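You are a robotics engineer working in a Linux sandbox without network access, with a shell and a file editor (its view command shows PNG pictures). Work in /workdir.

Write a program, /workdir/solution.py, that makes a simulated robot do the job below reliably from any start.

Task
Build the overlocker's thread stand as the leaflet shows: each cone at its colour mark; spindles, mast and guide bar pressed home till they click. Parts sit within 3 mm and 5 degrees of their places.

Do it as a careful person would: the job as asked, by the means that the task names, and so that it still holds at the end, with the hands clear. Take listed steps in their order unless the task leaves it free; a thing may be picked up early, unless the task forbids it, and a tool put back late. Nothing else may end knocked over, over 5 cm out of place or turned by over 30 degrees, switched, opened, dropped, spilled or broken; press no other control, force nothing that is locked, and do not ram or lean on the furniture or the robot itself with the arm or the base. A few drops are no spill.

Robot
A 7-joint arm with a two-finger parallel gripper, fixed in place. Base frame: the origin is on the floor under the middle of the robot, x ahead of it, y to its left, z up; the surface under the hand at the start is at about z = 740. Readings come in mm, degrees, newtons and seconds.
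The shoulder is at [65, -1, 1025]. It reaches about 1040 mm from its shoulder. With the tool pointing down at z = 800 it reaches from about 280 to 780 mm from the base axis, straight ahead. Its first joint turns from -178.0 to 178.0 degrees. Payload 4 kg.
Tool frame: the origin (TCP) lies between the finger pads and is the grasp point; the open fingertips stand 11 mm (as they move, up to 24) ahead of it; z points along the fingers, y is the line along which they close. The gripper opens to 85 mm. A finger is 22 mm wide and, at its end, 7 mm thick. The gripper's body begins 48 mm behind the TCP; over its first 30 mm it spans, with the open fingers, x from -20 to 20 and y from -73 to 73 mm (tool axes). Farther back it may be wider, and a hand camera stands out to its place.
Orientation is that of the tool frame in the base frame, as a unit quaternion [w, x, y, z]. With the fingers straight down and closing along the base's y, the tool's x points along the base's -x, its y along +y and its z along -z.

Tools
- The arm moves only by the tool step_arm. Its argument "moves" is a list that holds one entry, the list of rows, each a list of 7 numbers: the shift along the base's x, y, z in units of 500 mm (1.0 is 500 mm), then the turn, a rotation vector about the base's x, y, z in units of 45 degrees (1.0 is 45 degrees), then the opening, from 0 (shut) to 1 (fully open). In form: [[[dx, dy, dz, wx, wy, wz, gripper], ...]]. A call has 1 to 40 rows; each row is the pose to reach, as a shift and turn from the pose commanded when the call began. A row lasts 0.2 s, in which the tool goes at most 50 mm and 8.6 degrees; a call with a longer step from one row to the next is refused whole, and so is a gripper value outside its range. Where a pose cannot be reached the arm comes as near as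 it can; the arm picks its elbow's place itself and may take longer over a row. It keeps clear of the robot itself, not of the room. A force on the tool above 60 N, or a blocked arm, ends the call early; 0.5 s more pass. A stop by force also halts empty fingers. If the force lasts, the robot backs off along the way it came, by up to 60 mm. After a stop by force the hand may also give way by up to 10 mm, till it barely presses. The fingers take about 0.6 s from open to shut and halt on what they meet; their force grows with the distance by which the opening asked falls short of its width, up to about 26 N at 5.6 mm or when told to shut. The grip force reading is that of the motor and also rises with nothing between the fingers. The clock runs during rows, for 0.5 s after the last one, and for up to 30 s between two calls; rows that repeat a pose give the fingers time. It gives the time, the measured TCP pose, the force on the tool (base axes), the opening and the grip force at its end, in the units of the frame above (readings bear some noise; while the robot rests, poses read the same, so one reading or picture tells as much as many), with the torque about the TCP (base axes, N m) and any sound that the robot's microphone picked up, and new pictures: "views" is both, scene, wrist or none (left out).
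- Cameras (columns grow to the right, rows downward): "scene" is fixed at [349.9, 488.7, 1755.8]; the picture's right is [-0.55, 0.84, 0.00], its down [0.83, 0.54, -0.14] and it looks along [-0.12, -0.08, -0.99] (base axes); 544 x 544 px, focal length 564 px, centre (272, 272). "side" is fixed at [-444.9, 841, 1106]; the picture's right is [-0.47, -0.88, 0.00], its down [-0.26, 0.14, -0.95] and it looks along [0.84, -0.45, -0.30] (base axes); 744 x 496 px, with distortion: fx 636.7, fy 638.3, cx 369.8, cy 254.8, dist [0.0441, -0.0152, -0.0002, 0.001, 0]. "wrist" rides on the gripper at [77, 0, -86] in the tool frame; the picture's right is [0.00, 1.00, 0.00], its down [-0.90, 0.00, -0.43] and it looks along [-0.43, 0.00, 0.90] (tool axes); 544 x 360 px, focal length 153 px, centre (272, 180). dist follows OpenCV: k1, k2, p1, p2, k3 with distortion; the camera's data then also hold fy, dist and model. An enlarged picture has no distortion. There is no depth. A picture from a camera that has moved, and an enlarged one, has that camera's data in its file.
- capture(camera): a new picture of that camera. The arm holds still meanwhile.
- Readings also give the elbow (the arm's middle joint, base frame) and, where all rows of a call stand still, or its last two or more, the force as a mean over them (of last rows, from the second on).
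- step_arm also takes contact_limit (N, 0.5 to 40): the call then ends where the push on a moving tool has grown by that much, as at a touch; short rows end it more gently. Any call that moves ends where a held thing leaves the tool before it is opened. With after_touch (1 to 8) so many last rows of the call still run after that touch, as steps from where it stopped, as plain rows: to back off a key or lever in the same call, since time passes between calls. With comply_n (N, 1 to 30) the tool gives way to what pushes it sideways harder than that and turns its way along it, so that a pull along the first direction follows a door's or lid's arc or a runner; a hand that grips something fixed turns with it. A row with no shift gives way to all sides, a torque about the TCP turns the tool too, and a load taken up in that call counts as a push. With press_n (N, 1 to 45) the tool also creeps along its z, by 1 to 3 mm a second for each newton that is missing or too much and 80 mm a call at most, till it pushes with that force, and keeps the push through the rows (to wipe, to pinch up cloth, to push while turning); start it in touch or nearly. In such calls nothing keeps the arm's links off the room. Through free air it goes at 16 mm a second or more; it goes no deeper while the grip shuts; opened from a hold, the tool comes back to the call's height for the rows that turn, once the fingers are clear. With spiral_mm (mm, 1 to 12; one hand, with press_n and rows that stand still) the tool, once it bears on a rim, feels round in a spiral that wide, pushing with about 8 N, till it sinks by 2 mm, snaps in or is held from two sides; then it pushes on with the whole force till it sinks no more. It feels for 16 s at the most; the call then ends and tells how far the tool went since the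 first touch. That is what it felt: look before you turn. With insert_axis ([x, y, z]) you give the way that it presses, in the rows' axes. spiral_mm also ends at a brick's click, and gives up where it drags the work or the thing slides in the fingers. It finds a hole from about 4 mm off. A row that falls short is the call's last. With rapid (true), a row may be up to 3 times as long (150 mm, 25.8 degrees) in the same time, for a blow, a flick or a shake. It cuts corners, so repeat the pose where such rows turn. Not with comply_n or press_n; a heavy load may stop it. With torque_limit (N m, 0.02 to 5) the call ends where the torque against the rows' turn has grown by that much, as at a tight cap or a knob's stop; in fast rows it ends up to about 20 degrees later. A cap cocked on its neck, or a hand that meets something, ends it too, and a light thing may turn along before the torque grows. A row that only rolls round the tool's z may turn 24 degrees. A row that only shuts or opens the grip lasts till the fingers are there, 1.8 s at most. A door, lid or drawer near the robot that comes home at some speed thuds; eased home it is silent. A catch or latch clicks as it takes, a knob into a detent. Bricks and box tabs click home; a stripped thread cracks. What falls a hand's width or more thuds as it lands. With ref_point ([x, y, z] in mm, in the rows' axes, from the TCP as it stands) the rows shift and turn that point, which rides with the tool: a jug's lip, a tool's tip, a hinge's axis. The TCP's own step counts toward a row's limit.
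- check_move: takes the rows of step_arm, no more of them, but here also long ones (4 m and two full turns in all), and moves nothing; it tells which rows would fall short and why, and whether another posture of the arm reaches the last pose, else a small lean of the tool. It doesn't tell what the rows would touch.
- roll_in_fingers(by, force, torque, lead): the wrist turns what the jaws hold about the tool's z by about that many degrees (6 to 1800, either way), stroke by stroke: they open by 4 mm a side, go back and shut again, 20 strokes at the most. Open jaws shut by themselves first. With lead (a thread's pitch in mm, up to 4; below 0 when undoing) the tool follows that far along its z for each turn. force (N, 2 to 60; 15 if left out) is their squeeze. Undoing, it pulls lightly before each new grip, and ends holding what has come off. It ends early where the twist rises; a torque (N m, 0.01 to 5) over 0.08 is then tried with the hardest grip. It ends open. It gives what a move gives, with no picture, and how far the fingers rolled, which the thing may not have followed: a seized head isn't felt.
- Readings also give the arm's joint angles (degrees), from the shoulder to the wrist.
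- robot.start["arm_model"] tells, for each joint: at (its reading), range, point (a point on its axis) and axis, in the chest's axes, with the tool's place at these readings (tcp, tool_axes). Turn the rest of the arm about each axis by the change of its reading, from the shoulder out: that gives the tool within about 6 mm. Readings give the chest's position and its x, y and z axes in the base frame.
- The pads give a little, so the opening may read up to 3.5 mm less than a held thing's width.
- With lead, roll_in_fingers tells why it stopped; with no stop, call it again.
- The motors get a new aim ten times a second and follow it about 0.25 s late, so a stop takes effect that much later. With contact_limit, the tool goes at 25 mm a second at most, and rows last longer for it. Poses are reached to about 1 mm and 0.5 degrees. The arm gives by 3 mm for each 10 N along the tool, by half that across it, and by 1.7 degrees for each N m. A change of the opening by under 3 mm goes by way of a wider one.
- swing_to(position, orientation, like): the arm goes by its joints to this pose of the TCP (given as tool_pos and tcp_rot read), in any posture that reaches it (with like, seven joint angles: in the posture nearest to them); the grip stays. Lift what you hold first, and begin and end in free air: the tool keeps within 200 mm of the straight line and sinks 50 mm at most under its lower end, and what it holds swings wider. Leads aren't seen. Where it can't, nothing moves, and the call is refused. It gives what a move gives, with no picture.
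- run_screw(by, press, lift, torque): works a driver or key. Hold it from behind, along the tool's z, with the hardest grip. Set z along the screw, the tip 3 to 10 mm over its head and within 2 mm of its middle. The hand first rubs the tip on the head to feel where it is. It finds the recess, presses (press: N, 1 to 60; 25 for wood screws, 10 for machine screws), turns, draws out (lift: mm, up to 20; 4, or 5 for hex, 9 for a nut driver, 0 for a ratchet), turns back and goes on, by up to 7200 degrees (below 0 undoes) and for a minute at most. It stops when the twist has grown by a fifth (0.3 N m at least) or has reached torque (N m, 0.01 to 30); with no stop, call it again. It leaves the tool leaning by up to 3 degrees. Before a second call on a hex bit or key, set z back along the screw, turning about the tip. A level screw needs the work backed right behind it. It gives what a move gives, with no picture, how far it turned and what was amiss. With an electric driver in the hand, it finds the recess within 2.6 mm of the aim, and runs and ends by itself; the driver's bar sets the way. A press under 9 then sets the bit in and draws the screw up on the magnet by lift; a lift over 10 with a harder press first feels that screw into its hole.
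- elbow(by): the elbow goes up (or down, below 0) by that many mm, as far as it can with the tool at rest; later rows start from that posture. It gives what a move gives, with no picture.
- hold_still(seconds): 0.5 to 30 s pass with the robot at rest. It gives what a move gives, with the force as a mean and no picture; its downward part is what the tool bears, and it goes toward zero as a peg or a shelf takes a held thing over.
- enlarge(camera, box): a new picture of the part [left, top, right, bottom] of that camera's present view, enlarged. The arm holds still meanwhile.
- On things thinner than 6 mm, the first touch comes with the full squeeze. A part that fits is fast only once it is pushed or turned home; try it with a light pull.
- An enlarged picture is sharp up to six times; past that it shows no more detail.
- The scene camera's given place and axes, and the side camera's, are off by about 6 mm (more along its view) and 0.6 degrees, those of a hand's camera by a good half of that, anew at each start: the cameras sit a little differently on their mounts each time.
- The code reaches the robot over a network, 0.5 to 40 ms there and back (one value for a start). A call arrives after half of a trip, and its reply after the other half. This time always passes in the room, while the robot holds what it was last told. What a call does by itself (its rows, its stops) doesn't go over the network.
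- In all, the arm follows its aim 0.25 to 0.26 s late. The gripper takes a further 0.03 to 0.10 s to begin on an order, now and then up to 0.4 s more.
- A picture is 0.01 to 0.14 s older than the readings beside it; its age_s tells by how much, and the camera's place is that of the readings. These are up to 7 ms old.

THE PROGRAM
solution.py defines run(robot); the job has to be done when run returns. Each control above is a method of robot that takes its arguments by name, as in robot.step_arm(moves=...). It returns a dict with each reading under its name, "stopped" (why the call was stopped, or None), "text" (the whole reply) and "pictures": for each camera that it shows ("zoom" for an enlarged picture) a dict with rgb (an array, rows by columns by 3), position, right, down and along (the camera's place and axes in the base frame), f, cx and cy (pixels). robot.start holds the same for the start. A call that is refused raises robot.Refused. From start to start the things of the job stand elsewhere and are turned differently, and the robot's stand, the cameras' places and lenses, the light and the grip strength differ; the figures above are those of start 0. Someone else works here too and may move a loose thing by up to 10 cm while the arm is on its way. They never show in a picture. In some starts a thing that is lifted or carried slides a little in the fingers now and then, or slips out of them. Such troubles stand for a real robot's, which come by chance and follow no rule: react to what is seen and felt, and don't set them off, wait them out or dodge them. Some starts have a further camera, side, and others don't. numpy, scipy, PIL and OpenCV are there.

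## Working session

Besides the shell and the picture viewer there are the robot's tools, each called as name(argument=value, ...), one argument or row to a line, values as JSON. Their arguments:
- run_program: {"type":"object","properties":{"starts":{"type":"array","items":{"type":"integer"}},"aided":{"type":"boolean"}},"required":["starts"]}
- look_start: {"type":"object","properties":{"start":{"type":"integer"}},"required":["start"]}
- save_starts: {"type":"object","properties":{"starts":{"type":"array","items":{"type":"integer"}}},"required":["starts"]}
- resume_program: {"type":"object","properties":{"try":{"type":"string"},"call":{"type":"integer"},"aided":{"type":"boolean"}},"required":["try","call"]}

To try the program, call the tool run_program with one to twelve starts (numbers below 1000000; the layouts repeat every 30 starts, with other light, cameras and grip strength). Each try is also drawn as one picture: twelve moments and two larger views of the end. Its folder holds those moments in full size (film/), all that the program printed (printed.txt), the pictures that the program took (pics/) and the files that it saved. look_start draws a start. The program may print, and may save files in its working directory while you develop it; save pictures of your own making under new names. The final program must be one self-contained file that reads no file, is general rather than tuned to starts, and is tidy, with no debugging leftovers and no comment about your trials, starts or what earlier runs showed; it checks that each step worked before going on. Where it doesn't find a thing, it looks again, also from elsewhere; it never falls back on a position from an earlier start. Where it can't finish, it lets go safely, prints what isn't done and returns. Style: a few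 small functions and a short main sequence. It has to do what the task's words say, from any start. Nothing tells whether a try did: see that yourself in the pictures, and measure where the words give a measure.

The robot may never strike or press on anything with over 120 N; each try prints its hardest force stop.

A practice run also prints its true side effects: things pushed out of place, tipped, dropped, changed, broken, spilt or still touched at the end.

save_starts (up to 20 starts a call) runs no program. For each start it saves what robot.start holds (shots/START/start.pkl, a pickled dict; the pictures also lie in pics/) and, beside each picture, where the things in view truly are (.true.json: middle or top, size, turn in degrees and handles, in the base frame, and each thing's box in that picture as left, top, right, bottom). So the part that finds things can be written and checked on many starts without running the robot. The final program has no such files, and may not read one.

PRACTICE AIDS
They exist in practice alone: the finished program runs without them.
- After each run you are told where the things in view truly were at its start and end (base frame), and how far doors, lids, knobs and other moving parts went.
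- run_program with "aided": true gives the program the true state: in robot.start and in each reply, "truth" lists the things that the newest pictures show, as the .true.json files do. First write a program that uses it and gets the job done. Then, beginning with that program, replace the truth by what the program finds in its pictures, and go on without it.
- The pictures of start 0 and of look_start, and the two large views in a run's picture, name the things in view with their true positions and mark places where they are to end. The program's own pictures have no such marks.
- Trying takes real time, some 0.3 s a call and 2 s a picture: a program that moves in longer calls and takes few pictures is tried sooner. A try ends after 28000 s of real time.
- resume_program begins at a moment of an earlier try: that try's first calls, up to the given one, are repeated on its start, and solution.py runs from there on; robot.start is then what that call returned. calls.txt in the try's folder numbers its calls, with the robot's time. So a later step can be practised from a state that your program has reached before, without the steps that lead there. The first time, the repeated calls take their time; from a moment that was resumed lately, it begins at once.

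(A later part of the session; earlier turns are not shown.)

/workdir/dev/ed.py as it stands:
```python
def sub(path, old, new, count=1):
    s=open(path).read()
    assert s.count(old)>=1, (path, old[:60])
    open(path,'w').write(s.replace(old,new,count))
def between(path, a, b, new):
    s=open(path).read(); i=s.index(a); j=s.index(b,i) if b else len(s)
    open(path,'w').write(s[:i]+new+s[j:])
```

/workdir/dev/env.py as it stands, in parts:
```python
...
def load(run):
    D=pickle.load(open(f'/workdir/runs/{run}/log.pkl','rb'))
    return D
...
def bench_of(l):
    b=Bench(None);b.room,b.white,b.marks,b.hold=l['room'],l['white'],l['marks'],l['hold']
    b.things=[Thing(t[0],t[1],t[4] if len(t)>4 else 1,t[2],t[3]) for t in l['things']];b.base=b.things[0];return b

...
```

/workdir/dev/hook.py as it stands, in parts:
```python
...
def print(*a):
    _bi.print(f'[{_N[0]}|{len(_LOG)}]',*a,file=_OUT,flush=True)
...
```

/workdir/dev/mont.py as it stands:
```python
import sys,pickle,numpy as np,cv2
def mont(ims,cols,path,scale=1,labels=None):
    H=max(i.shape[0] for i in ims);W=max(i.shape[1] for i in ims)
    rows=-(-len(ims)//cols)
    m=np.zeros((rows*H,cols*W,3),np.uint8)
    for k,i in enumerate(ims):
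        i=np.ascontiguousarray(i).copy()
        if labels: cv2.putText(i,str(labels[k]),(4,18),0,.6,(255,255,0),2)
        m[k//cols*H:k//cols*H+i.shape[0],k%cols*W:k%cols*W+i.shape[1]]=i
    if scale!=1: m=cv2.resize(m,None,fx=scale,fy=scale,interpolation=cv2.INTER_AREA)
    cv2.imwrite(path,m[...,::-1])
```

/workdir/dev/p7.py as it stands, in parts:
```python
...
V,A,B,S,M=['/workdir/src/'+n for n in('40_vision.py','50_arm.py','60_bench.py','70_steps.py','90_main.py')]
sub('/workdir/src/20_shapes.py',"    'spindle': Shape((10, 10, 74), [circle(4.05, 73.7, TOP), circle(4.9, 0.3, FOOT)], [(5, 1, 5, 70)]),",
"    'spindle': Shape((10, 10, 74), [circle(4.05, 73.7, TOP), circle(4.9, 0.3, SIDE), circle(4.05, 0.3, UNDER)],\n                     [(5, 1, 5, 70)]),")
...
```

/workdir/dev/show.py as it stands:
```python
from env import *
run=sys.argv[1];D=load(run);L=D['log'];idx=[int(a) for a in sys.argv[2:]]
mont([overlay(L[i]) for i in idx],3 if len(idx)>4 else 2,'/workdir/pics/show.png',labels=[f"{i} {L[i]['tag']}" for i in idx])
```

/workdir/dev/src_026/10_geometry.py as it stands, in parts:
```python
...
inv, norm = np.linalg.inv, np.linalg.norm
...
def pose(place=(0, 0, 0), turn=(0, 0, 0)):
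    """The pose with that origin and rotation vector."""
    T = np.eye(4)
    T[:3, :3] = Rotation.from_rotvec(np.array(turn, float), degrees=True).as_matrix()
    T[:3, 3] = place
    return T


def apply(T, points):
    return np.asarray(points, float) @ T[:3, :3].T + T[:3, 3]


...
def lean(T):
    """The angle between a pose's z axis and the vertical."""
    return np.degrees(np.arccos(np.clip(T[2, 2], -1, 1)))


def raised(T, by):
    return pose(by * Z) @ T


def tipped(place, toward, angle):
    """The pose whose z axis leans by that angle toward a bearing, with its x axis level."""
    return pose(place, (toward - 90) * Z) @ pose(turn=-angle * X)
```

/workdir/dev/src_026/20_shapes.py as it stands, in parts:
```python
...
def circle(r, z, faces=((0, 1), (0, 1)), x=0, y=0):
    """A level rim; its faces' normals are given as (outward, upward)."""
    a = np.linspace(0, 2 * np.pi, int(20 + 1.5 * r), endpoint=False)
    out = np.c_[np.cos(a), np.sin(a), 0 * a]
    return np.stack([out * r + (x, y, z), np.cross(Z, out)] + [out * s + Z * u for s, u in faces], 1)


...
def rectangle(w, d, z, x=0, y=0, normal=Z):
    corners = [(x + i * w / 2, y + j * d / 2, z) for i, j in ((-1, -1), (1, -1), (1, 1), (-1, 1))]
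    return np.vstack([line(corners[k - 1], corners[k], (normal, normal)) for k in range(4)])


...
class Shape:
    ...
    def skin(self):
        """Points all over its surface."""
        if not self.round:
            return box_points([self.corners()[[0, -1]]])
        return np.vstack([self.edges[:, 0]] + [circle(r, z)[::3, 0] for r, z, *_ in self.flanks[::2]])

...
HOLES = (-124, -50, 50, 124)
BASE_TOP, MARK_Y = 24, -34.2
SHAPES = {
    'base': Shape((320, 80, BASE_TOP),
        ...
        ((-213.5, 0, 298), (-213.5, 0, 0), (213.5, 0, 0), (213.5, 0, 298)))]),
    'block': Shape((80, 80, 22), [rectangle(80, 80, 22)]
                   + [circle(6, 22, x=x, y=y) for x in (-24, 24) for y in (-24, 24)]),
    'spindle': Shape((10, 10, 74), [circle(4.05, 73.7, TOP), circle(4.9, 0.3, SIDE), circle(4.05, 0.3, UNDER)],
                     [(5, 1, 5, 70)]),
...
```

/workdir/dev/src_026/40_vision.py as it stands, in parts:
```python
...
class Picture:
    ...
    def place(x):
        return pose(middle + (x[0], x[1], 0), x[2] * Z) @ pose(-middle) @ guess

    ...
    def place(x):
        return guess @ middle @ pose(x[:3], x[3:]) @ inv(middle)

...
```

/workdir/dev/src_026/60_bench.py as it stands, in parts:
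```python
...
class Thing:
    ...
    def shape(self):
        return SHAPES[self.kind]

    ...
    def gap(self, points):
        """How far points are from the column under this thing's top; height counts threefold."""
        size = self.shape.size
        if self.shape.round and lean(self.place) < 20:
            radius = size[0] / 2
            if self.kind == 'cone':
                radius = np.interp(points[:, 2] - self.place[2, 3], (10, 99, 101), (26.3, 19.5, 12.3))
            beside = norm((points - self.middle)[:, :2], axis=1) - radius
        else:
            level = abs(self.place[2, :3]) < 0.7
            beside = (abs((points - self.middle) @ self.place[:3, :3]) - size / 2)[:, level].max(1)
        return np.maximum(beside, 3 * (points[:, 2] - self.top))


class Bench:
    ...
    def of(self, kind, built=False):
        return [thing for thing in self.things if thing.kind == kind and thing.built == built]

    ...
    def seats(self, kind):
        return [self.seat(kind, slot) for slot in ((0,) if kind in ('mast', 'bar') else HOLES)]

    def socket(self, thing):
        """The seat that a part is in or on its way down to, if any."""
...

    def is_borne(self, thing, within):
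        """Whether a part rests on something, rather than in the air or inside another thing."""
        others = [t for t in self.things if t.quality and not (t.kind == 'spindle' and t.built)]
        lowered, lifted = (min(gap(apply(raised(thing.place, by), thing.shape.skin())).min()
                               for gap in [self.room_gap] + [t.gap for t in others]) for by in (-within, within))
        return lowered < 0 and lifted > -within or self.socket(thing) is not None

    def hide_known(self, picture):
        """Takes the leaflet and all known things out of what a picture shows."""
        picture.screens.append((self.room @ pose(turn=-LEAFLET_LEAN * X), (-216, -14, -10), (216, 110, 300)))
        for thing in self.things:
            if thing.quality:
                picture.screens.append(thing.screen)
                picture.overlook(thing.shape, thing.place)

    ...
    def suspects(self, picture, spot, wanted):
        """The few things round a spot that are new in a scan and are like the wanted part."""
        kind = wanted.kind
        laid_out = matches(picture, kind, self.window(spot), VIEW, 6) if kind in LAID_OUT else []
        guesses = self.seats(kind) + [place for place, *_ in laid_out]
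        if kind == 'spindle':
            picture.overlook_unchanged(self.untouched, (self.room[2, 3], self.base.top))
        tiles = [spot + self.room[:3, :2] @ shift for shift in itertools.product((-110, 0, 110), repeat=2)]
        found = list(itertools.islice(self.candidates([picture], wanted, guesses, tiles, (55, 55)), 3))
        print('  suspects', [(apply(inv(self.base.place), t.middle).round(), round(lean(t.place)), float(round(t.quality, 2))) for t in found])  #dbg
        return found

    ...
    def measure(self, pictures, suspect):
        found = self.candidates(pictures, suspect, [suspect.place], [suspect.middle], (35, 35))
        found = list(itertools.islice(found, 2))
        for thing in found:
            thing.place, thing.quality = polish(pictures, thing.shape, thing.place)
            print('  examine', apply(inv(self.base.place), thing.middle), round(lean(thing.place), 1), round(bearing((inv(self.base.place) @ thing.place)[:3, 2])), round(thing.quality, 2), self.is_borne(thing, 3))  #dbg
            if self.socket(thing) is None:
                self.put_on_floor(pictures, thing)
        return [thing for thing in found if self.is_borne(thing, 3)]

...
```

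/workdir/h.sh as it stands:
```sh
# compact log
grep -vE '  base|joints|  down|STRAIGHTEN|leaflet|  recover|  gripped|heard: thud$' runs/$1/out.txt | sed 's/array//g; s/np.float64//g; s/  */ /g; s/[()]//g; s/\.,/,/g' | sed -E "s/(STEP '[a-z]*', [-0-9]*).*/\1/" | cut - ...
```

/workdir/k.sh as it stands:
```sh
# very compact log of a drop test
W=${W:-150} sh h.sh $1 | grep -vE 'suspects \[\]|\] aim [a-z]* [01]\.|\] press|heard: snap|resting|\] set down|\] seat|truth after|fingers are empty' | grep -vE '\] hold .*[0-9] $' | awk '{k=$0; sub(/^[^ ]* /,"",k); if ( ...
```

View /workdir/pics/show.png

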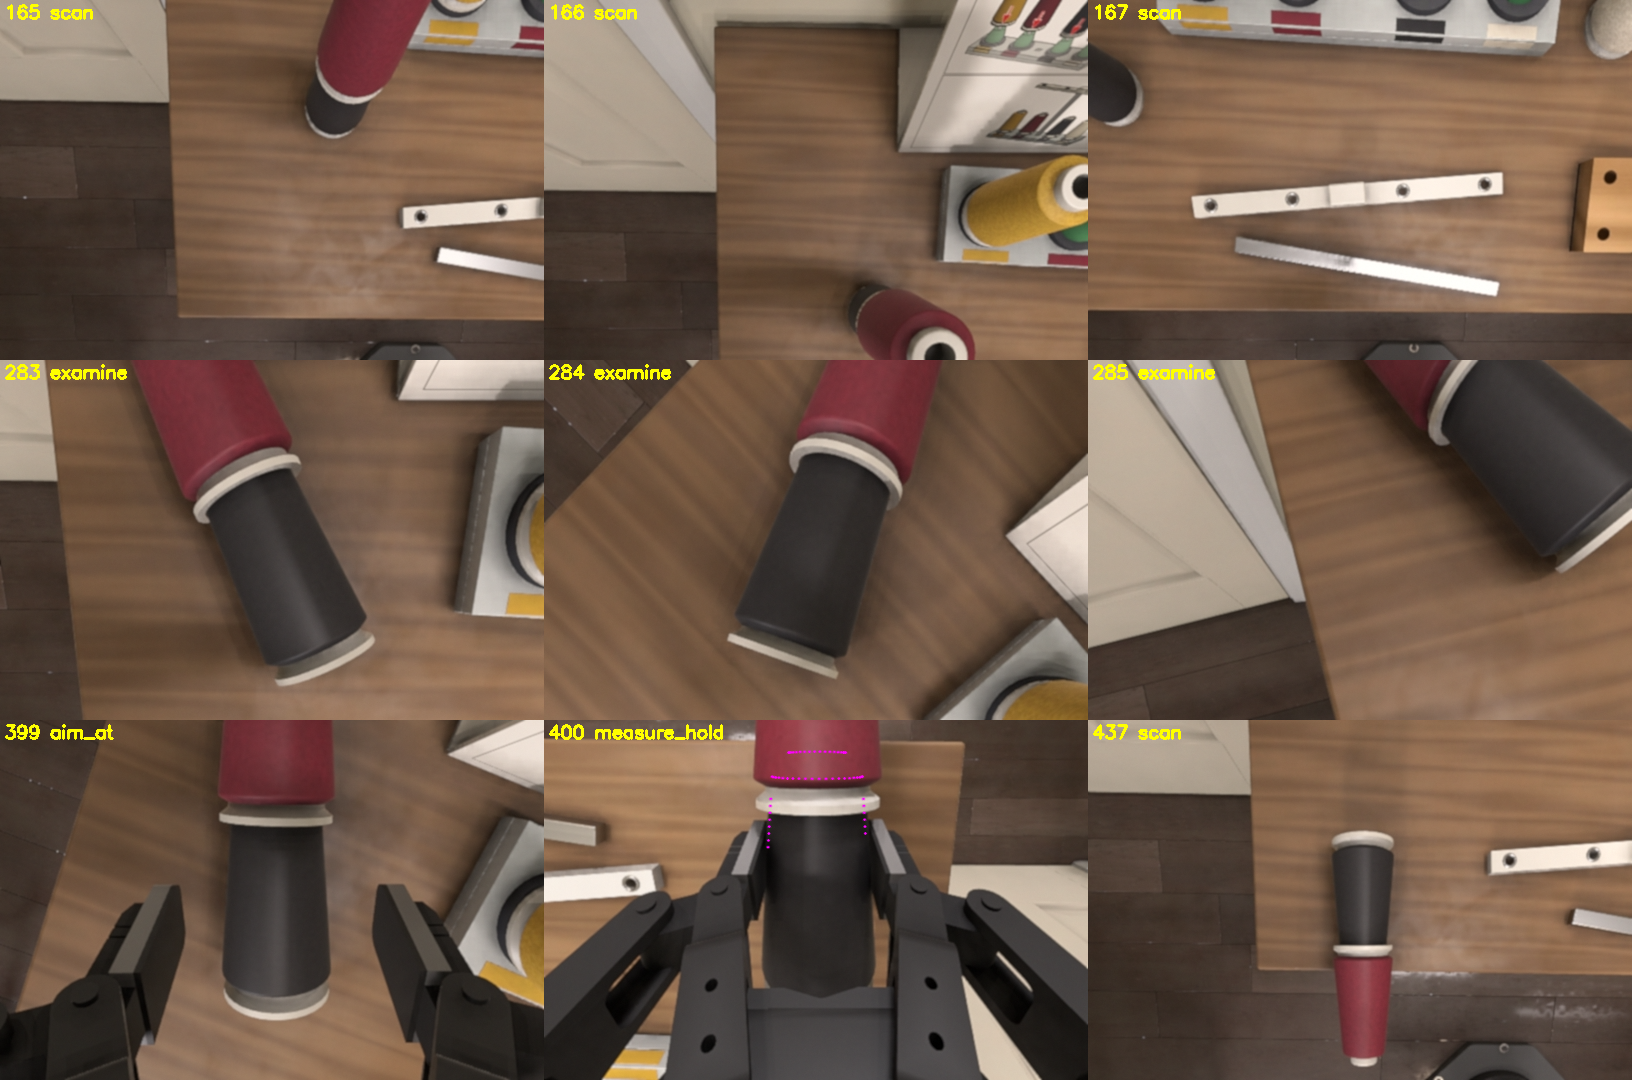

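```bash
cd /workdir && sh k.sh 027_start1 | grep -v suspects | sed -n 1,120p; cd dev; python3 show.py 027_start1 20 21 22 23 24 25 26 27 28
```

```text
[33|11] STEP 'spindle', -124
[33|11] pick spindle [ 217 -191 41. ] tilt 15 twist 0 w 10 14 room 12
[59|16] STEP 'spindle', -50
[59|16] pick spindle [ 217 -144 41. ] tilt 15 twist 0 w 10 14 room 12
[89|21] STEP 'spindle', 50
[89|21] pick spindle [ 265 -192 41. ] tilt 15 twist 0 w 10 14 room 29
[104|23] DROP spindle 2 13 [ 263 -195 205]
[158|39] pick spindle [ 264 -144 41. ] tilt 15 twist 0 w 10 14 room 35
[187|44] STEP 'spindle', 124
[321|91] TROUBLE no loose spindle is to be seen
[389|114] examine [-111 -1.59 28 ] 85 90 0.41 True
[461|138] TROUBLE no loose spindle is to be seen
[511|155] examine [-158 -4.04 20] 86 89 0.48 False
[535|163] examine [-389 -35 66] 1.6 100 0.62 False
[591|185] TROUBLE no loose spindle is to be seen
[669|216] examine [-391 -32 49] 0.2 116 0.54 False
[689|222] examine [-369 -15 -4.77] 93 -90 0.51 False
[689|222] examine [-364 -25 43] 14 -69 0.49 False
[701|226] examine [-399 -19 43] 1.2 -85 0.42 False
[725|235] TROUBLE the hand has no room to take the spindle
[727|235] TROUBLE the hand has no room to take the spindle
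[727|235] GAVE UP the hand has no room to take the spindle
[729|235] STEP 'pad', -124
[731|235] pick pad [-293 -104 4. ] tilt 15 twist 0 w 54 14 room 16
[748|238] DROP pad 6 10 [-121 -3.37 165]
[762|243] examine [-120 -45 23] 55 -90 0.91 True
[762|243] pick pad [-205 -190 4. ] tilt 15 twist 0 w 54 14 room 16
[795|249] STEP 'pad', -50
[795|249] pick pad [-310 -185 4. ] tilt 15 twist 0 w 54 14 room 16
[810|251] DROP pad 9 23 [-209 -154 165]
[820|255] examine [-232 -157 8.29] 9.1 -99 0.95 True
[820|255] pick pad [-232 -157 8.29] tilt 21 twist -1 w 54 14 room 11
[833|257] !! step_arm stopped in row 5: the held thing left the tool; the commanded pose is now the measured one
[843|261] examine [-235 -149 8.24] 10 -110 0.96 True
[843|261] pick pad [-235 -149 8.24] tilt 24 twist -31 w 54 14 room 13
[869|267] STEP 'pad', 50
[897|278] examine [-213 -107 3.41] 0.3 -148 0.94 True
[897|278] pick pad [-213 -107 4. ] tilt 15 twist 15 w 54 14 room 10
[912|280] DROP pad 4 17 [-146 -109 164]
[924|284] examine [-186 -109 3.7 ] 0.2 -29 0.98 True
[924|284] pick pad [-186 -109 4. ] tilt 15 twist -75 w 54 14 room 9
[951|290] STEP 'adapter', -124
[951|290] pick adapter [ -3.97 -95 17. ] tilt 10 twist 0 w 38 14 room 11
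[964|292] DROP adapter 5 12 [ -63 -101 164]
[974|296] examine [ 8.97 -129 17] 105 174 0.87 True
[974|296] pick adapter [-70 -89 17. ] tilt 10 twist 15 w 38 14 room 13
[976|297] TROUBLE the adapter is no longer where it was
[978|297] pick adapter [138 -81 17. ] tilt 10 twist -30 w 38 14 room 13
[1005|303] STEP 'adapter', -50
[1005|303] pick adapter [-80 -86 17. ] tilt 15 twist 30 w 38 14 room 9
[1032|309] STEP 'adapter', 50
[1032|309] pick adapter [-135 -93 17. ] tilt 15 twist -15 w 38 14 room 12
[1059|315] STEP 'cone', -124
[1059|315] pick cone [225 -71 54. ] tilt 15 twist 0 w 44 14 room 66
[1076|318] DROP cone 8 10 [-123 -3.71 196]
[1086|322] examine [-123 1.17 86] 0.4 101 0.52 True
[1116|335] examine [-123 0.88 86] 0.3 78 0.59 True
[1136|344] STEP 'cone', -50
[1136|344] pick cone [-295 -28 54. ] tilt 30 twist 15 w 44 14 room 17
[1151|346] DROP cone 5 20 [-248 -52 252]
[1211|367] TROUBLE no loose cone is to be seen
[1263|385] TROUBLE no loose cone is to be seen
[1313|403] TROUBLE no loose cone is to be seen
[1363|421] TROUBLE no loose cone is to be seen
[1363|421] GAVE UP no loose cone is to be seen
[1365|421] STEP 'cone', 50
[1367|421] pick cone [-208 -36 54. ] tilt 20 twist -15 w 44 14 room 10
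[1382|423] DROP cone 9 20 [-77 -73 250]
[1394|427] examine [ -37 -122 28] 86 -79 0.74 False
[1428|441] examine [ -37 -122 28] 85 -79 0.7 False
[1498|473] examine [ -38 -122 28] 86 -80 0.75 False
[1630|528] examine [ -37 -122 28 ] 87 -80 0.75 False
[1648|534] examine [ -37 -122 29] 85 -80 0.79 False
[1678|545] examine [ -37 -121 28] 86 -80 0.75 False
[1684|548] examine [ -37 -122 28] 87 -79 0.72 False
[1701|555] Traceback most recent call last:
 File "solution.py", line 1625, in run
 try: _run_Robrobot
 ~~~~^^^^^^^^^^^^^
 File "solution.py", line 1554, in run
 left = preparebench, left #dbg
 File "solution.py", line 1584, in prepare
 try: persistlambda:build_inb,*step,5,lambda:recoverb
 ~~~~~~~^^^^^^^^^^^^^^^^^^^^^^^^^^^^^^^^^^^^^^^^^^^^^^
 File "solution.py", line 1527, in persist
 return action
 File "solution.py", line 1584, in <lambda>
 try: persistlambda:build_inb,*step,5,lambda:recoverb
 ~~~~~~~~^^^^^^^^^
 File "solution.py", line 1484, in build_in
 thing = nextt for t in bench.findwanted if not clicks and sits_att, wanted.place, None
 ~~~~~~~~~~^^^^^^^^
 File "solution.py", line 926, in find
 seen += self.examinesuspect
 ~~~~~~~~~~~~^^^^^^^^^
 File "solution.py", line 869, in examine
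 pictures.appendself.arm.lookpoint + circlesize / 2 + 25, 0[:, 0]
 ~~~~~~~~~~~~~^^^^^^^^^^^^^^^^^^^^^^^^^^^^^^^^^^^^^^^^
 File "solution.py", line 1609, in _look2
 p=_lookself,*a,**k; f=_sys._getframe1; b=f.f_locals.get'bench' or f.f_locals.get'b' or f.f_locals.get'self'
 File "solution.py", line 523, in look
 reply = self.call'enlarge', camera='wrist', box=[intv for v in *middle - half, *middle + half]
 File "solution.py", line 1578, in dropping
 return callcontrol,**k
 File "solution.py", line 447, in call
 return getattrself.robot, control**arguments
 ~~~~~~~~~~~~~~~~~~~~~~~~~~~~^^^^^^^^^^^^^
 File "solution.py", line 1601, in g
 if _N[0]>LIMIT: raise RuntimeError'watchdog'
 ^^^^^^^^^^^^^^^^^^^^^^^^^^^^^^
RuntimeError: watchdog
```

View /workdir/pics/show.png

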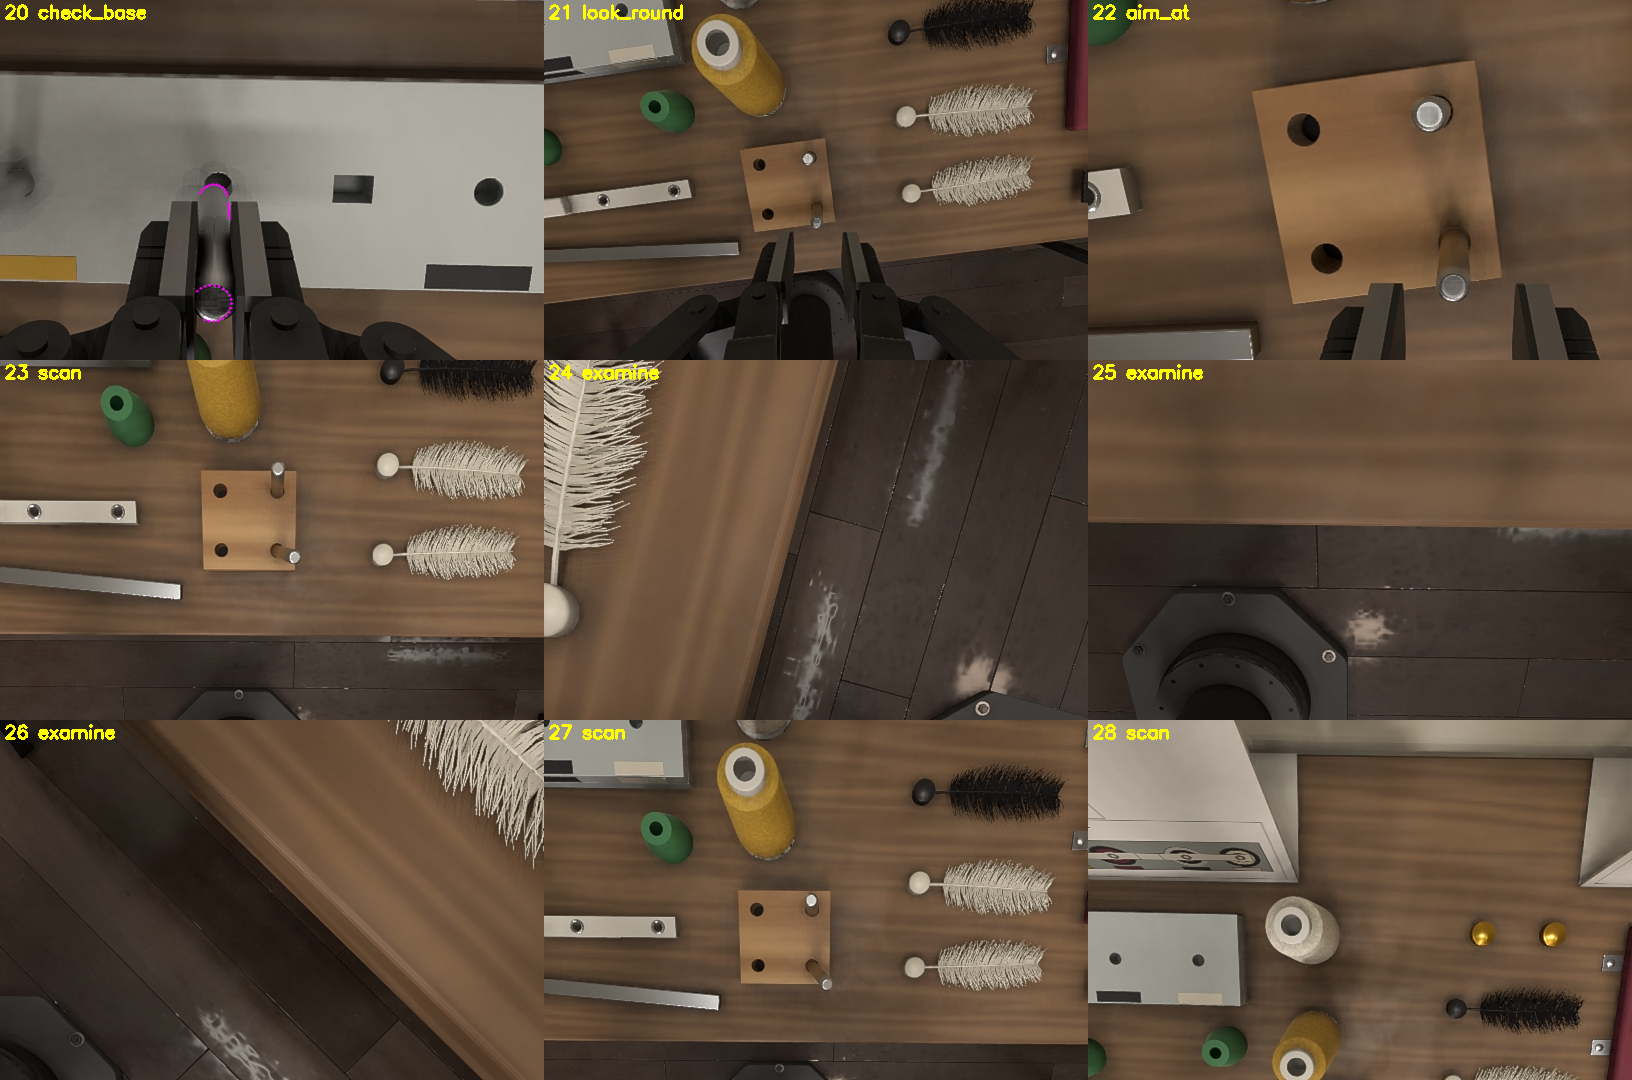

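```bash
cd /workdir/dev && python3 show.py 027_start1 423 424 425 426 427 428 && cat > t18.py <<'E'
from env import *
L=load('027_start1')['log']
l=L[423];b=bench_of(l);B=b.base.place
for t in b.things: print(t.kind,apply(inv(B),t.middle).round(),round(lean(t.place)),round(t.quality,2),t.built)
print([(t['name'],apply(inv(B),t['centre']).round(),t['tilt']) for t in l['truth']])
E
python3 t18.py; cat ed.py
```

```text
base [ 0.  0. 12.] 0 1 True
spindle [-124.    0.   49.] 0 1 True
spindle [-50.   0.  49.] 0 1 True
spindle [50.  0. 49.] 0 1 True
pad [-124.    0.   28.] 0 1 True
pad [-50.   0.  28.] 0 1 True
pad [50.  0. 28.] 0 1 True
adapter [-124.    0.   49.] 0 1 True
adapter [-50.   0.  49.] 0 1 True
adapter [50.  0. 49.] 0 1 True
cone [-124.    0.   86.] 0 0.59 True
adapter [   9. -131.   17.] 106 0.74 False
spindle [-368.  -18.    5.] 90 0.49 False
pad [-121.  -45.   23.] 55 1.0 False
block [ 242. -169.   11.] 0 0.99 False
cone [223.  23.  54.] 0 0.94 False
bar [   1. -159.   10.] 0 0.94 False
mast [  52. -217.    5.] 90 0.85 False
cone [-78. -73.  54.] 0 0 False
[('thread stand base', array([ 1., -2., 11.]), 0), ('felt pad', array([-50.,  -1.,  27.]), 0), ('cone adapter', array([51., -2., 48.]), 0), ('yellow thread cone', array([-124.,    2.,   85.]), 0), ('felt pad', array([-124.,   -1.,   27.]), 0), ('cone adapter', array([-49.,  -2.,  48.]), 0), ('red thread cone', array([-582., -268., -718.]), 94), ('felt pad', array([-121.,  -49.,   20.]), 45), ('cone adapter', array([  10., -133.,   16.]), 106), ('black thread cone', array([ -37., -124.,   27.]), 86), ('felt pad', array([52., -2., 27.]), 0), ('cone adapter', array([-123.,   -0.,   48.]), 0), ('white thread cone', array([224.,  23.,  53.]), 0), ('spindle', array([-124.,   -1.,   48.]), 0), ('spindle', array([-49.,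  -1.,  48.]), 0), ('spindle', array([ 272., -198.,   48.]), 15)]
def sub(path, old, new, count=1):
    s=open(path).read()
    assert s.count(old)>=1, (path, old[:60])
    open(path,'w').write(s.replace(old,new,count))
def between(path, a, b, new):
    s=open(path).read(); i=s.index(a); j=s.index(b,i) if b else len(s)
    open(path,'w').write(s[:i]+new+s[j:])
```

View /workdir/pics/show.png

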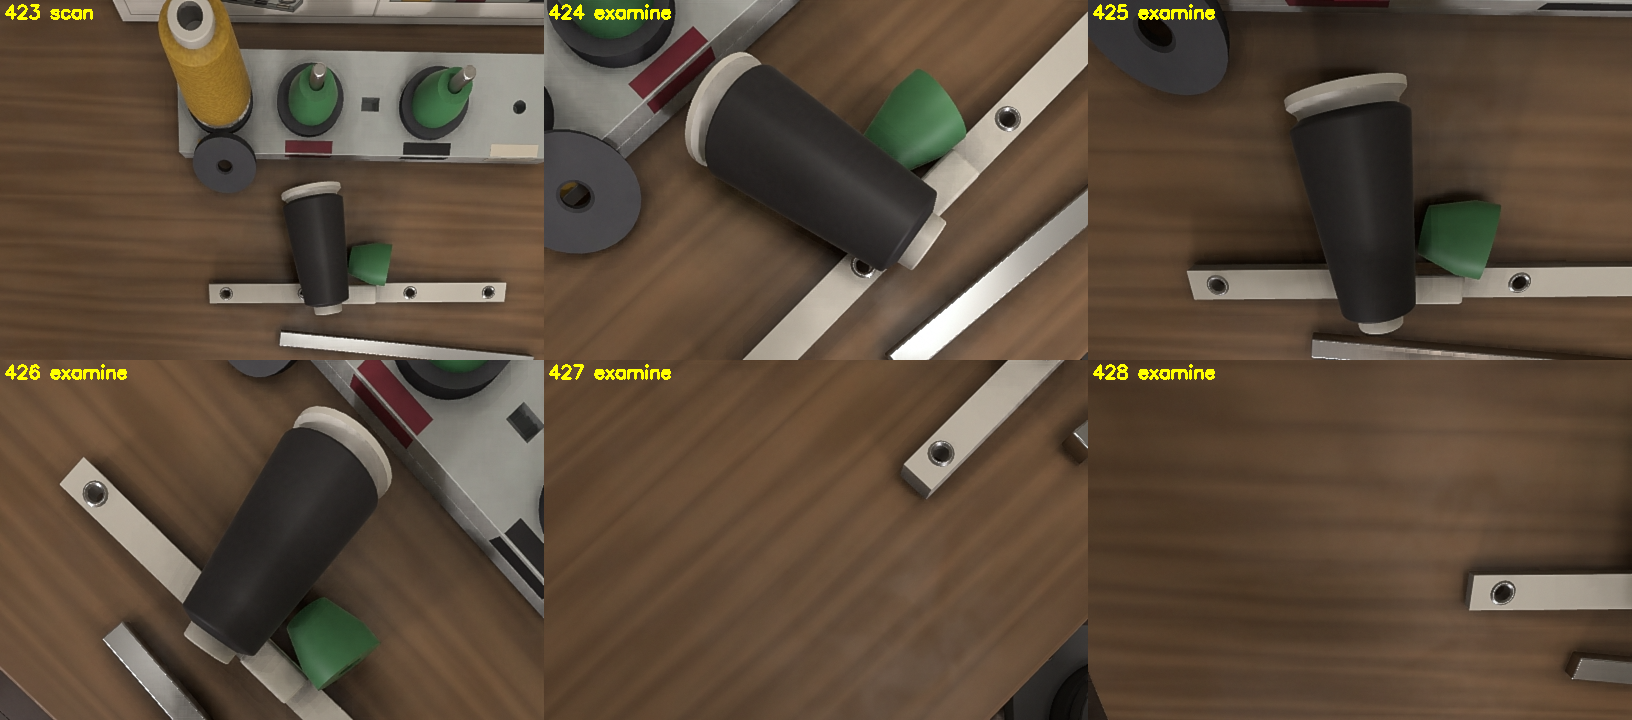

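```bash
cd /workdir/dev && python3 - <<'E'
from ed import *
p='/workdir/src/60_bench.py'
sub(p,'''        size = self.shape.size
        if self.shape.round and lean(self.place) < 20:
''','''        size, top = self.shape.size, self.top
        if self.kind == 'bar' and lean(self.place) < 20:
            top = top - np.interp(abs((points - self.middle) @ self.place[:3, 0]), (20, 45), (0, 9))
        if self.shape.round and lean(self.place) < 20:
''')
sub(p,"3 * (points[:, 2] - self.top))","3 * (points[:, 2] - top))")
between(p,'    def is_borne(','    def hide_known(','''    def nests(self, kind):
        """Poses in which a fallen part may have caught in a loose thing: a spindle in its block, a cone on another."""
        if kind == 'spindle':
            return [block.place @ tipped((x, y, 10), toward, 12) for block in self.of('block')
                    for x, y in BLOCK_HOLES for toward in range(0, 360, 45)]
        return [cone.place @ pose(82 * Z) for cone in self.of('cone') if kind == 'cone']

    def is_caught(self, thing):
        return self.socket(thing) is not None or any(
            norm((inv(nest) @ thing.place)[:3, 3]) < 9 and lean(inv(nest) @ thing.place) < 15
            for nest in self.nests(thing.kind))

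    def is_borne(self, thing, within):
        """Whether a part rests on something, rather than in the air or, unless it is plain to see, inside a thing."""
        others = [t for t in self.things if t.quality and not (t.kind == 'spindle' and t.built)]
        lowered, lifted = (min(gap(apply(raised(thing.place, by), thing.shape.skin())).min()
                               for gap in [self.room_gap] + [t.gap for t in others]) for by in (-within, within))
        return lowered < 0 and (lifted > -within or thing.quality > 0.7) or self.is_caught(thing)

''')
sub(p,"guesses = self.seats(kind) + [place","guesses = self.seats(kind) + self.nests(kind) + [place")
sub(p,"            if self.socket(thing) is None:\n                self.put_on_floor","            if not self.is_caught(thing):\n                self.put_on_floor")
sub(p,"for x in (-24, 24) for y in (-24, 24)]\n        if block.quality","for x, y in BLOCK_HOLES]\n        if block.quality")
p='/workdir/src/20_shapes.py'
sub(p,"BASE_TOP, MARK_Y = 24, -34.2\n","BLOCK_HOLES = list(itertools.product((-24, 24), repeat=2))\nBASE_TOP, MARK_Y = 24, -34.2\n")
sub(p,'''[rectangle(80, 80, 22)]
                   + [circle(6, 22, x=x, y=y) for x in (-24, 24) for y in (-24, 24)]),''','''[rectangle(80, 80, 22)] + [circle(6, 22, x=x, y=y) for x, y in BLOCK_HOLES]),''')
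E
cat t14.py | head -40; python3 t13.py 027_start1 spindle 0 23 27; python3 t13.py 027_start18 cone 1 165 166;  python3 t13.py 027_start1 cone 2 423
```

```text
from env import *
import os
import env;part=int(sys.argv[1]);exec(sys.argv[2] if len(sys.argv)>2 else '',env.__dict__)
import builtins,env;say=builtins.print;env.print=lambda *a:None
TT=[];n=0;ranks={0:[],1:[]};nf=0;t0=time.time()
for run in getattr(env,'RUNS',('018_start4','018_start7','019_start4','019_start7','020_start10','020_start11','021_start12','022_start14','022_start15','024_start13','024_start15','024_start30','023_start16')):
    L=load(run)['log'];seen={};sc=[i for i,l in enumerate(L) if l['tag']=='scan'][:5]
    if len(sc)<5: continue
    old=[P(L[i]) for i in sc];b0=bench_near(L,sc[-1]+1)
    old.append(P(L[0]));old[-1].camera=old[-1].given@L[sc[0]]["C"]
    for i,l in enumerate(L):
        if l['tag']!='scan' or not l['things'] or not l['truth'] or i<=sc[-1]: continue
        tr=[(np.array(t['centre'],float),t['tilt']) for t in l['truth'] if t['name']=='spindle' and (t['tilt']>45 and t['centre'][2]>735 or t['centre'][2]>796)]
        if not tr: continue
        p=P(l);b=bench_of(l);c=p.camera;B=b.base.place;b.untouched=old if getattr(env,'MASK',1) else []
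        ray=c[:3,:3]@np.r_[((272,180)-p.centre)/p.f,1];spot=c[:3,3]+ray*(b.room[2,3]-c[2,3])/ray[2]
        b.things=[t for t in b.things if t.kind!='spindle' or t.built or lean(t.place)<10]
        al=[t for t,_ in tr]
        tr=[(t,a) for t,a in tr if (abs(apply(inv(b.window(spot)),t)[:2])<150).all() and p.shows(t[None])[0]]
        if not tr: continue
        key=tuple((tr[0][0]/8).round());seen[key]=seen.get(key,0)+1
        if seen[key]>(4 if tr[0][1]>45 else 12): continue
        n+=1
        if n%2!=part: continue
        F=b.suspects(p,spot,Thing('spindle',b.seat('spindle',124)))
        for t,a in tr:
            r=[(k,round(f.quality,2)) for k,f in enumerate(F) if norm(f.middle-t)<25]
            ranks[a>45].append(r[0][0] if r else 4)
            if not r or r[0][0] or len(F)>len(al): say(run[1:3]+run[9:],i,apply(inv(B),t).round(),a,r,[(apply(inv(B),f.middle).round(),round(lean(f.place)),round(f.quality,2)) for f in F])
        nf+=sum(all(norm(f.middle-t)>25 for t in al) for f in F)
        for f in F: TT.append((int(any(norm(f.middle-t)<25 for t in al)),round(lean(f.place)/90),*f.tintv.round(2),round(f.quality,2)))
say('ranks',[np.bincount(r,minlength=5) for r in ranks.values() if r],'false',nf,'t',round(time.time()-t0))
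say(' '.join(str(t) for t in sorted(TT)).replace('np.float64','').replace(') (',' | ').replace(', ',' '),file=open(f'/tmp/tt{part}','w'))
23 scan [(array([-124.,   -0.,   48.]), 0), (array([-50.,  -1.,  48.]), 0), (array([ 271., -199.,   48.]), 15)]
  suspects [(array([ 409., -283.,    6.]), 91, 0.57), (array([ 388., -182.,    6.]), 91, 0.46), (array([ 271., -200.,   45.]), 12, 0.4)]
   t 8
27 scan [(array([-124.,   -0.,   48.]), 0), (array([-50.,  -1.,  48.]), 0), (array([ 271., -199.,   48.]), 15)]
  suspects [(array([ 271., -199.,   46.]), 13, 0.59), (array([ 390., -200.,    5.]), 85, 0.56), (array([129., -38.,  28.]), 90, 0.54)]
   t 6
165 scan [(array([-125.,   -1.,   86.]), 0), (array([-213.,  -89.,  136.]), 1), (array([-213.,  -89.,   54.]), 0), (array([220., -13.,  54.]), 0)]
  suspects []
   t 7
166 scan [(array([-125.,   -1.,   86.]), 0), (array([-213.,  -89.,  136.]), 1), (array([-213.,  -89.,   54.]), 0), (array([220., -13.,  54.]), 0)]
  suspects [(array([-213.,  -89.,  133.]), 1, 0.71)]
   t 7
423 scan [(array([-124.,    2.,   85.]), 0), (array([-582., -268., -718.]), 94), (array([ -37., -124.,   27.]), 86), (array([224.,  23.,  53.]), 0)]
  suspects [(array([ -38., -122.,   30.]), 87, 0.71), (array([ 37., -77.,  23.]), 100, 0.45), (array([-116., -122.,   24.]), 96, 0.44)]
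   t 7
```

```bash
cd /workdir && for d in runs/*/; do f=$d/out.txt; [ -f $f ] || continue; n=$(grep -c ' gripped' $f); s=$(grep -c 'left the tool' $f); dr=$(grep -c 'DROP' $f); sl=$(grep -c SLID $f); k=$(awk '/ pick /{k=$3} /left the tool/{printf "%s ",k}' $f); echo "$(basename $d) picks=$n emul=$dr slid=$sl slips=$s $k"; done | grep -v 'picks=0' | awk '{print}' | tail -70
```

```text
006_start0 picks=18 emul=0 slid=0 slips=2 cone cone 
009_start1 picks=11 emul=0 slid=0 slips=0 
009_start2 picks=7 emul=0 slid=0 slips=0 
011_start1 picks=1 emul=0 slid=1 slips=0 
011_start17 picks=1 emul=0 slid=1 slips=0 
011_start19 picks=1 emul=0 slid=1 slips=0 
011_start2 picks=1 emul=0 slid=1 slips=0 
012_start19 picks=18 emul=0 slid=1 slips=0 
012_start2 picks=22 emul=0 slid=2 slips=0 
014_start2 picks=2 emul=0 slid=1 slips=0 
015_start0 picks=22 emul=0 slid=8 slips=0 
015_start3 picks=4 emul=0 slid=0 slips=0 
016_start3 picks=7 emul=0 slid=0 slips=0 
017_start4 picks=19 emul=0 slid=0 slips=0 
017_start5 picks=8 emul=0 slid=3 slips=2 pad pad 
017_start6 picks=18 emul=0 slid=2 slips=0 
017_start7 picks=18 emul=0 slid=0 slips=0 
017_start8 picks=18 emul=0 slid=0 slips=0 
017_start9 picks=18 emul=0 slid=3 slips=0 
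019_start4 picks=9 emul=0 slid=0 slips=0 
019_start7 picks=9 emul=0 slid=0 slips=4 adapter adapter cone cone 
020_start10 picks=21 emul=3 slid=0 slips=0 
020_start11 picks=16 emul=6 slid=2 slips=0 
021_start12 picks=5 emul=0 slid=0 slips=0 
021_start13 picks=2 emul=0 slid=2 slips=0 
022_start14 picks=2 emul=1 slid=0 slips=0 
022_start15 picks=19 emul=9 slid=0 slips=0 
023_start16 picks=4 emul=2 slid=2 slips=0 
023_start17 picks=1 emul=1 slid=2 slips=0 
024_start12 picks=18 emul=0 slid=0 slips=0 
024_start13 picks=3 emul=0 slid=0 slips=0 
024_start15 picks=36 emul=0 slid=0 slips=2 spindle spindle 
024_start18 picks=19 emul=0 slid=0 slips=0 
024_start30 picks=20 emul=0 slid=1 slips=4 spindle spindle pad pad 
024_start49 picks=20 emul=0 slid=3 slips=4 pad pad cone cone 
025_start13 picks=5 emul=2 slid=0 slips=0 
025_start15 picks=7 emul=2 slid=2 slips=2 spindle spindle 
026_start13 picks=8 emul=4 slid=2 slips=0 
026_start15 picks=12 emul=4 slid=0 slips=0 
027_start1 picks=18 emul=8 slid=0 slips=2 pad pad 
027_start18 picks=28 emul=11 slid=3 slips=0 
```

```bash
cd /workdir && cat dev/e4.py; echo; cat dev/e5.py; grep -H 'DROP' runs/*/out.txt | grep -E 'mast|bar' ; for r in 006_start0 019_start7 024_start49 024_start30; do grep -A14 -m3 'left the tool' runs/$r/out.txt | grep -E 'left the|recover|truth after|examine' | cut -c1-260; done
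```

```text
LIMIT=600
def prepare(b,left):
    global seat
    arm=b.arm
    def tell(kind): print('   truth',[(apply(inv(b.base.place),q['centre']).round(),q['tilt']) for q in arm.robot.last.get('truth') or [] if kind in q['name']])
    def go(i,n=5):
        try: persist(lambda:build_in(b,*STEPS[i]),n,lambda:recover(b))
        except Trouble as e: print('GAVE UP',e);recover(b)
        tell(STEPS[i][0])
    s0=seat
    def dropping(bench,goal):
        global seat
        seat=s0;arm.grip(arm.width+10);print('DROP');arm.grip(0)
    seat=dropping;go(0)
    try:
        t=b.of('spindle')[0]
        g=max((g for g in grasps(b,t) if round(hand_tilt(g.tool))==45 and arm.reaches(g.tool) and abs(arm.twist(g.tool))<70),key=lambda g:min(6,grasp_room(b,g))-g.dislike/10)
        global aim_at
        a0=aim_at;aim_at=lambda *a:None
        pick(b,g);aim_at=a0
        opts=[]
        for s in b.free_spots(t,90):
            for turn in range(0,360,15):
                T=raised(s,6)@pose(turn=turn*Z)@inv(b.hold)
                if abs(T[2,1])<.1 and -50<hand_tilt(T)<0 and arm.reaches(T) and arm.reaches(raised(T,180)): opts.append((b.clearance(apply(T,box_points(hand_boxes(17)))),len(opts),s,turn))
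        c,_,s,turn=max(opts)
        print('LAY',c,apply(inv(b.base.place),s[:3,3]),bearing((inv(b.base.place)@s)[:3,2]))
        set_down(b,s@pose(turn=turn*Z));t.astray=True;t.quality=0
        t=[o for o in b.find(Thing('spindle',b.seat('spindle',124))) if o.astray][0]
        if t.place[:3,2]@s[:3,2]>0: t.place=t.place@t.shape.end_for_end()
        print('BELIEF',bearing((inv(b.base.place)@t.place)[:3,2]))
        r0=b.find;b.find=lambda w:[o for o in r0(w) if o.astray] or r0(w)
        go(3);del b.find
    except Trouble as e:
        print('GAVE UP',e);recover(b)
    seat=dropping;go(16)
    return []

LIMIT=700
def prepare(b,left):
    global insert
    arm=b.arm;i0=insert;B=b.base.place
    bar=apply(inv(B),b.of('bar')[0].middle);bl=b.of('block')[0].place
    sw=arm.swing;n=[0]
    def swing(T):
        if b.arm.reply['joint angles'][5]<0 or abs(b.arm.reply['joint angles'][4])>90:
            n[0]+=1;print('  SWING',b.arm.reply['joint angles'])
            if n[0]==2: raise Trouble('emulated refusal')
        sw(T)
    arm.swing=swing
    def dropper(places):
        def drop(bench,slot):
            global insert
            insert=i0;opts=[]
            for k,pl in enumerate(places):
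                for turn in range(0,360,15):
                    T=pl@pose(turn=turn*Z)@inv(b.hold)
                    if abs(T[2,1])<.15 and -35<hand_tilt(T)<50 and arm.reaches(T) and arm.reaches(raised(T,160)):
                        opts.append((min(6,b.clearance(apply(T,hand_points(20))))-k*.1-abs(arm.twist(T))/200,len(opts),T))
            c,_,T=max(opts);b.travel(raised(T,30));arm.follow([T],contact_limit=4)
            arm.grip(arm.width+10);print('DROP',round(c),apply(inv(B),(T@b.hold)[:3,3]));arm.follow([raised(arm.aim,70)]);arm.grip(0)
        return drop
    barp=b.of('bar')[0].place
    side=np.sign(barp[:3,1]@B[:3,1])
    S=[[B@pose((87,5,25))],
       [pose(apply(barp,(x,side*16,22)))@tipped((0,0,0),bearing(B[:3,0])+d-6*np.sign(90-d),25) for x,d in ((90,0),(-90,180),(60,0),(120,180),(-130,0))],
       [pose(apply(bl,(x,y,26)))@tipped((0,0,0),bearing(bl[:3,0])+d,15) for x,y,d in ((-32,0,0),(0,-32,90),(32,0,180),(0,32,-90))],
       None]
    S=[S[1],S[3],[pose(apply(B,(x,-56,36)))@tipped((0,0,0),bearing(B[:3,0])+d+10*np.sign(90-d),25) for x,d in ((60,0),(140,180),(-20,0))],S[1][::-1]]
    for i,pl in enumerate(S):
        insert=dropper(pl or [raised(s,1) for s in b.free_spots(b.of('spindle')[0],0)])
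        try: persist(lambda:build_in(b,*STEPS[i]),5,lambda:recover(b))
        except Trouble as e: print('GAVE UP',e);recover(b)
    return []
runs/020_start10/out.txt:[345|49] DROP mast 11 25 [  37.99 -172.51  269.25]
runs/020_start11/out.txt:[488|124] DROP mast 1 27 [ -61.82 -214.59  164.08]
runs/020_start11/out.txt:[541|134] DROP bar 2 10 [  29.05 -170.08  214.58]
[312|52]      !! step_arm stopped in row 3: the held thing left the tool; the commanded pose is now the measured one
stopped in row 3: the held thing left the tool; the commanded pose is now the measured one [-57.3  -5.   81.1]
[202|51]      !! step_arm heard: thud / stopped in row 7: the held thing left the tool; the commanded pose is now the measured one
[202|51]   recover 0.0 [-30.84 -92.72 177.25] stopped in row 7: the held thing left the tool; the commanded pose is now the measured one
[204|51]    truth after adapter [(' adapter', array([-103., -103.,   17.]), 0), ('ead cone', array([-219.,  -79.,   22.]), 94), (' adapter', array([ -78., -129.,   16.]), 106), (' adapter', array([ 217., -237.,   17.]), 0), (' adapter', array([ 254., -567., -6
[218|53]      !! step_arm stopped in row 7: the held thing left the tool; the commanded pose is now the measured one
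[218|53]   recover 0.0 [205.53 -32.68 221.75] stopped in row 7: the held thing left the tool; the commanded pose is now the measured one
[220|53]    truth after cone [('ead cone', array([-219.,  -79.,   22.]), 94), (' adapter', array([ -78., -129.,   16.]), 106), ('ead cone', array([-259.,  -37.,   54.]), 0), ('ead cone', array([-265.,   66.,   54.]), 0), (' adapter', array([ 254., -567., -678.
[205|44]      !! step_arm heard: thud / stopped in row 12: the held thing left the tool; the commanded pose is now the measured one
[205|44]   recover 0.2 [-118.5  -149.63  165.65] stopped in row 12: the held thing left the tool; the commanded pose is now the measured one
[207|44]    truth after pad [('felt pad', array([-238., -178.,    5.]), 0), ('felt pad', array([-176., -206.,    5.]), 0), ('felt pad', array([-48.,   1.,  29.]), 0), ('felt pad', array([-124.,    0.,   29.]), 0)]
[433|107]      !! step_arm heard: thud / stopped in row 14: the held thing left the tool; the commanded pose is now the measured one
[433|107]   recover 0.0 [-262.61 -226.33  184.95] stopped in row 14: the held thing left the tool; the commanded pose is now the measured one
[435|107]    truth after cone [('ead cone', array([286., -77.,  55.]), 0), ('ead cone', array([-279., -170.,   55.]), 0), ('ead cone', array([-221.,  -10.,   55.]), 0), ('ead cone', array([270., 107.,  55.]), 0)]
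[70|20]      !! step_arm stopped in row 2: the held thing left the tool; the commanded pose is now the measured one
[70|20]   recover 0.1 [-55.82 -16.52  66.41] stopped in row 2: the held thing left the tool; the commanded pose is now the measured one
[72|20]    truth after spindle [('spindle', array([ 215., -179.,   41.]), 0), ('spindle', array([-125.,   -0.,   49.]), 0), ('spindle', array([ 263., -178.,   41.]), 0)]
[86|27]   examine [-59.83  49.24  23.83] 122.2 84 0.84 True
[261|62]      !! step_arm stopped in row 5: the held thing left the tool; the commanded pose is now the measured one
[261|62]   recover 0.2 [-310.97  -30.95   49.71] stopped in row 5: the held thing left the tool; the commanded pose is now the measured one
[263|62]    truth after pad [('felt pad', array([-51.,   1.,  28.]), 0), ('felt pad', array([-125.,    0.,   28.]), 0), ('felt pad', array([-311.,  -28.,    4.]), 0), ('felt pad', array([48.,  1., 28.]), 0)]
[277|68]   examine [-308.78  -28.48    3.22] 4.6 -86 0.91 True
```

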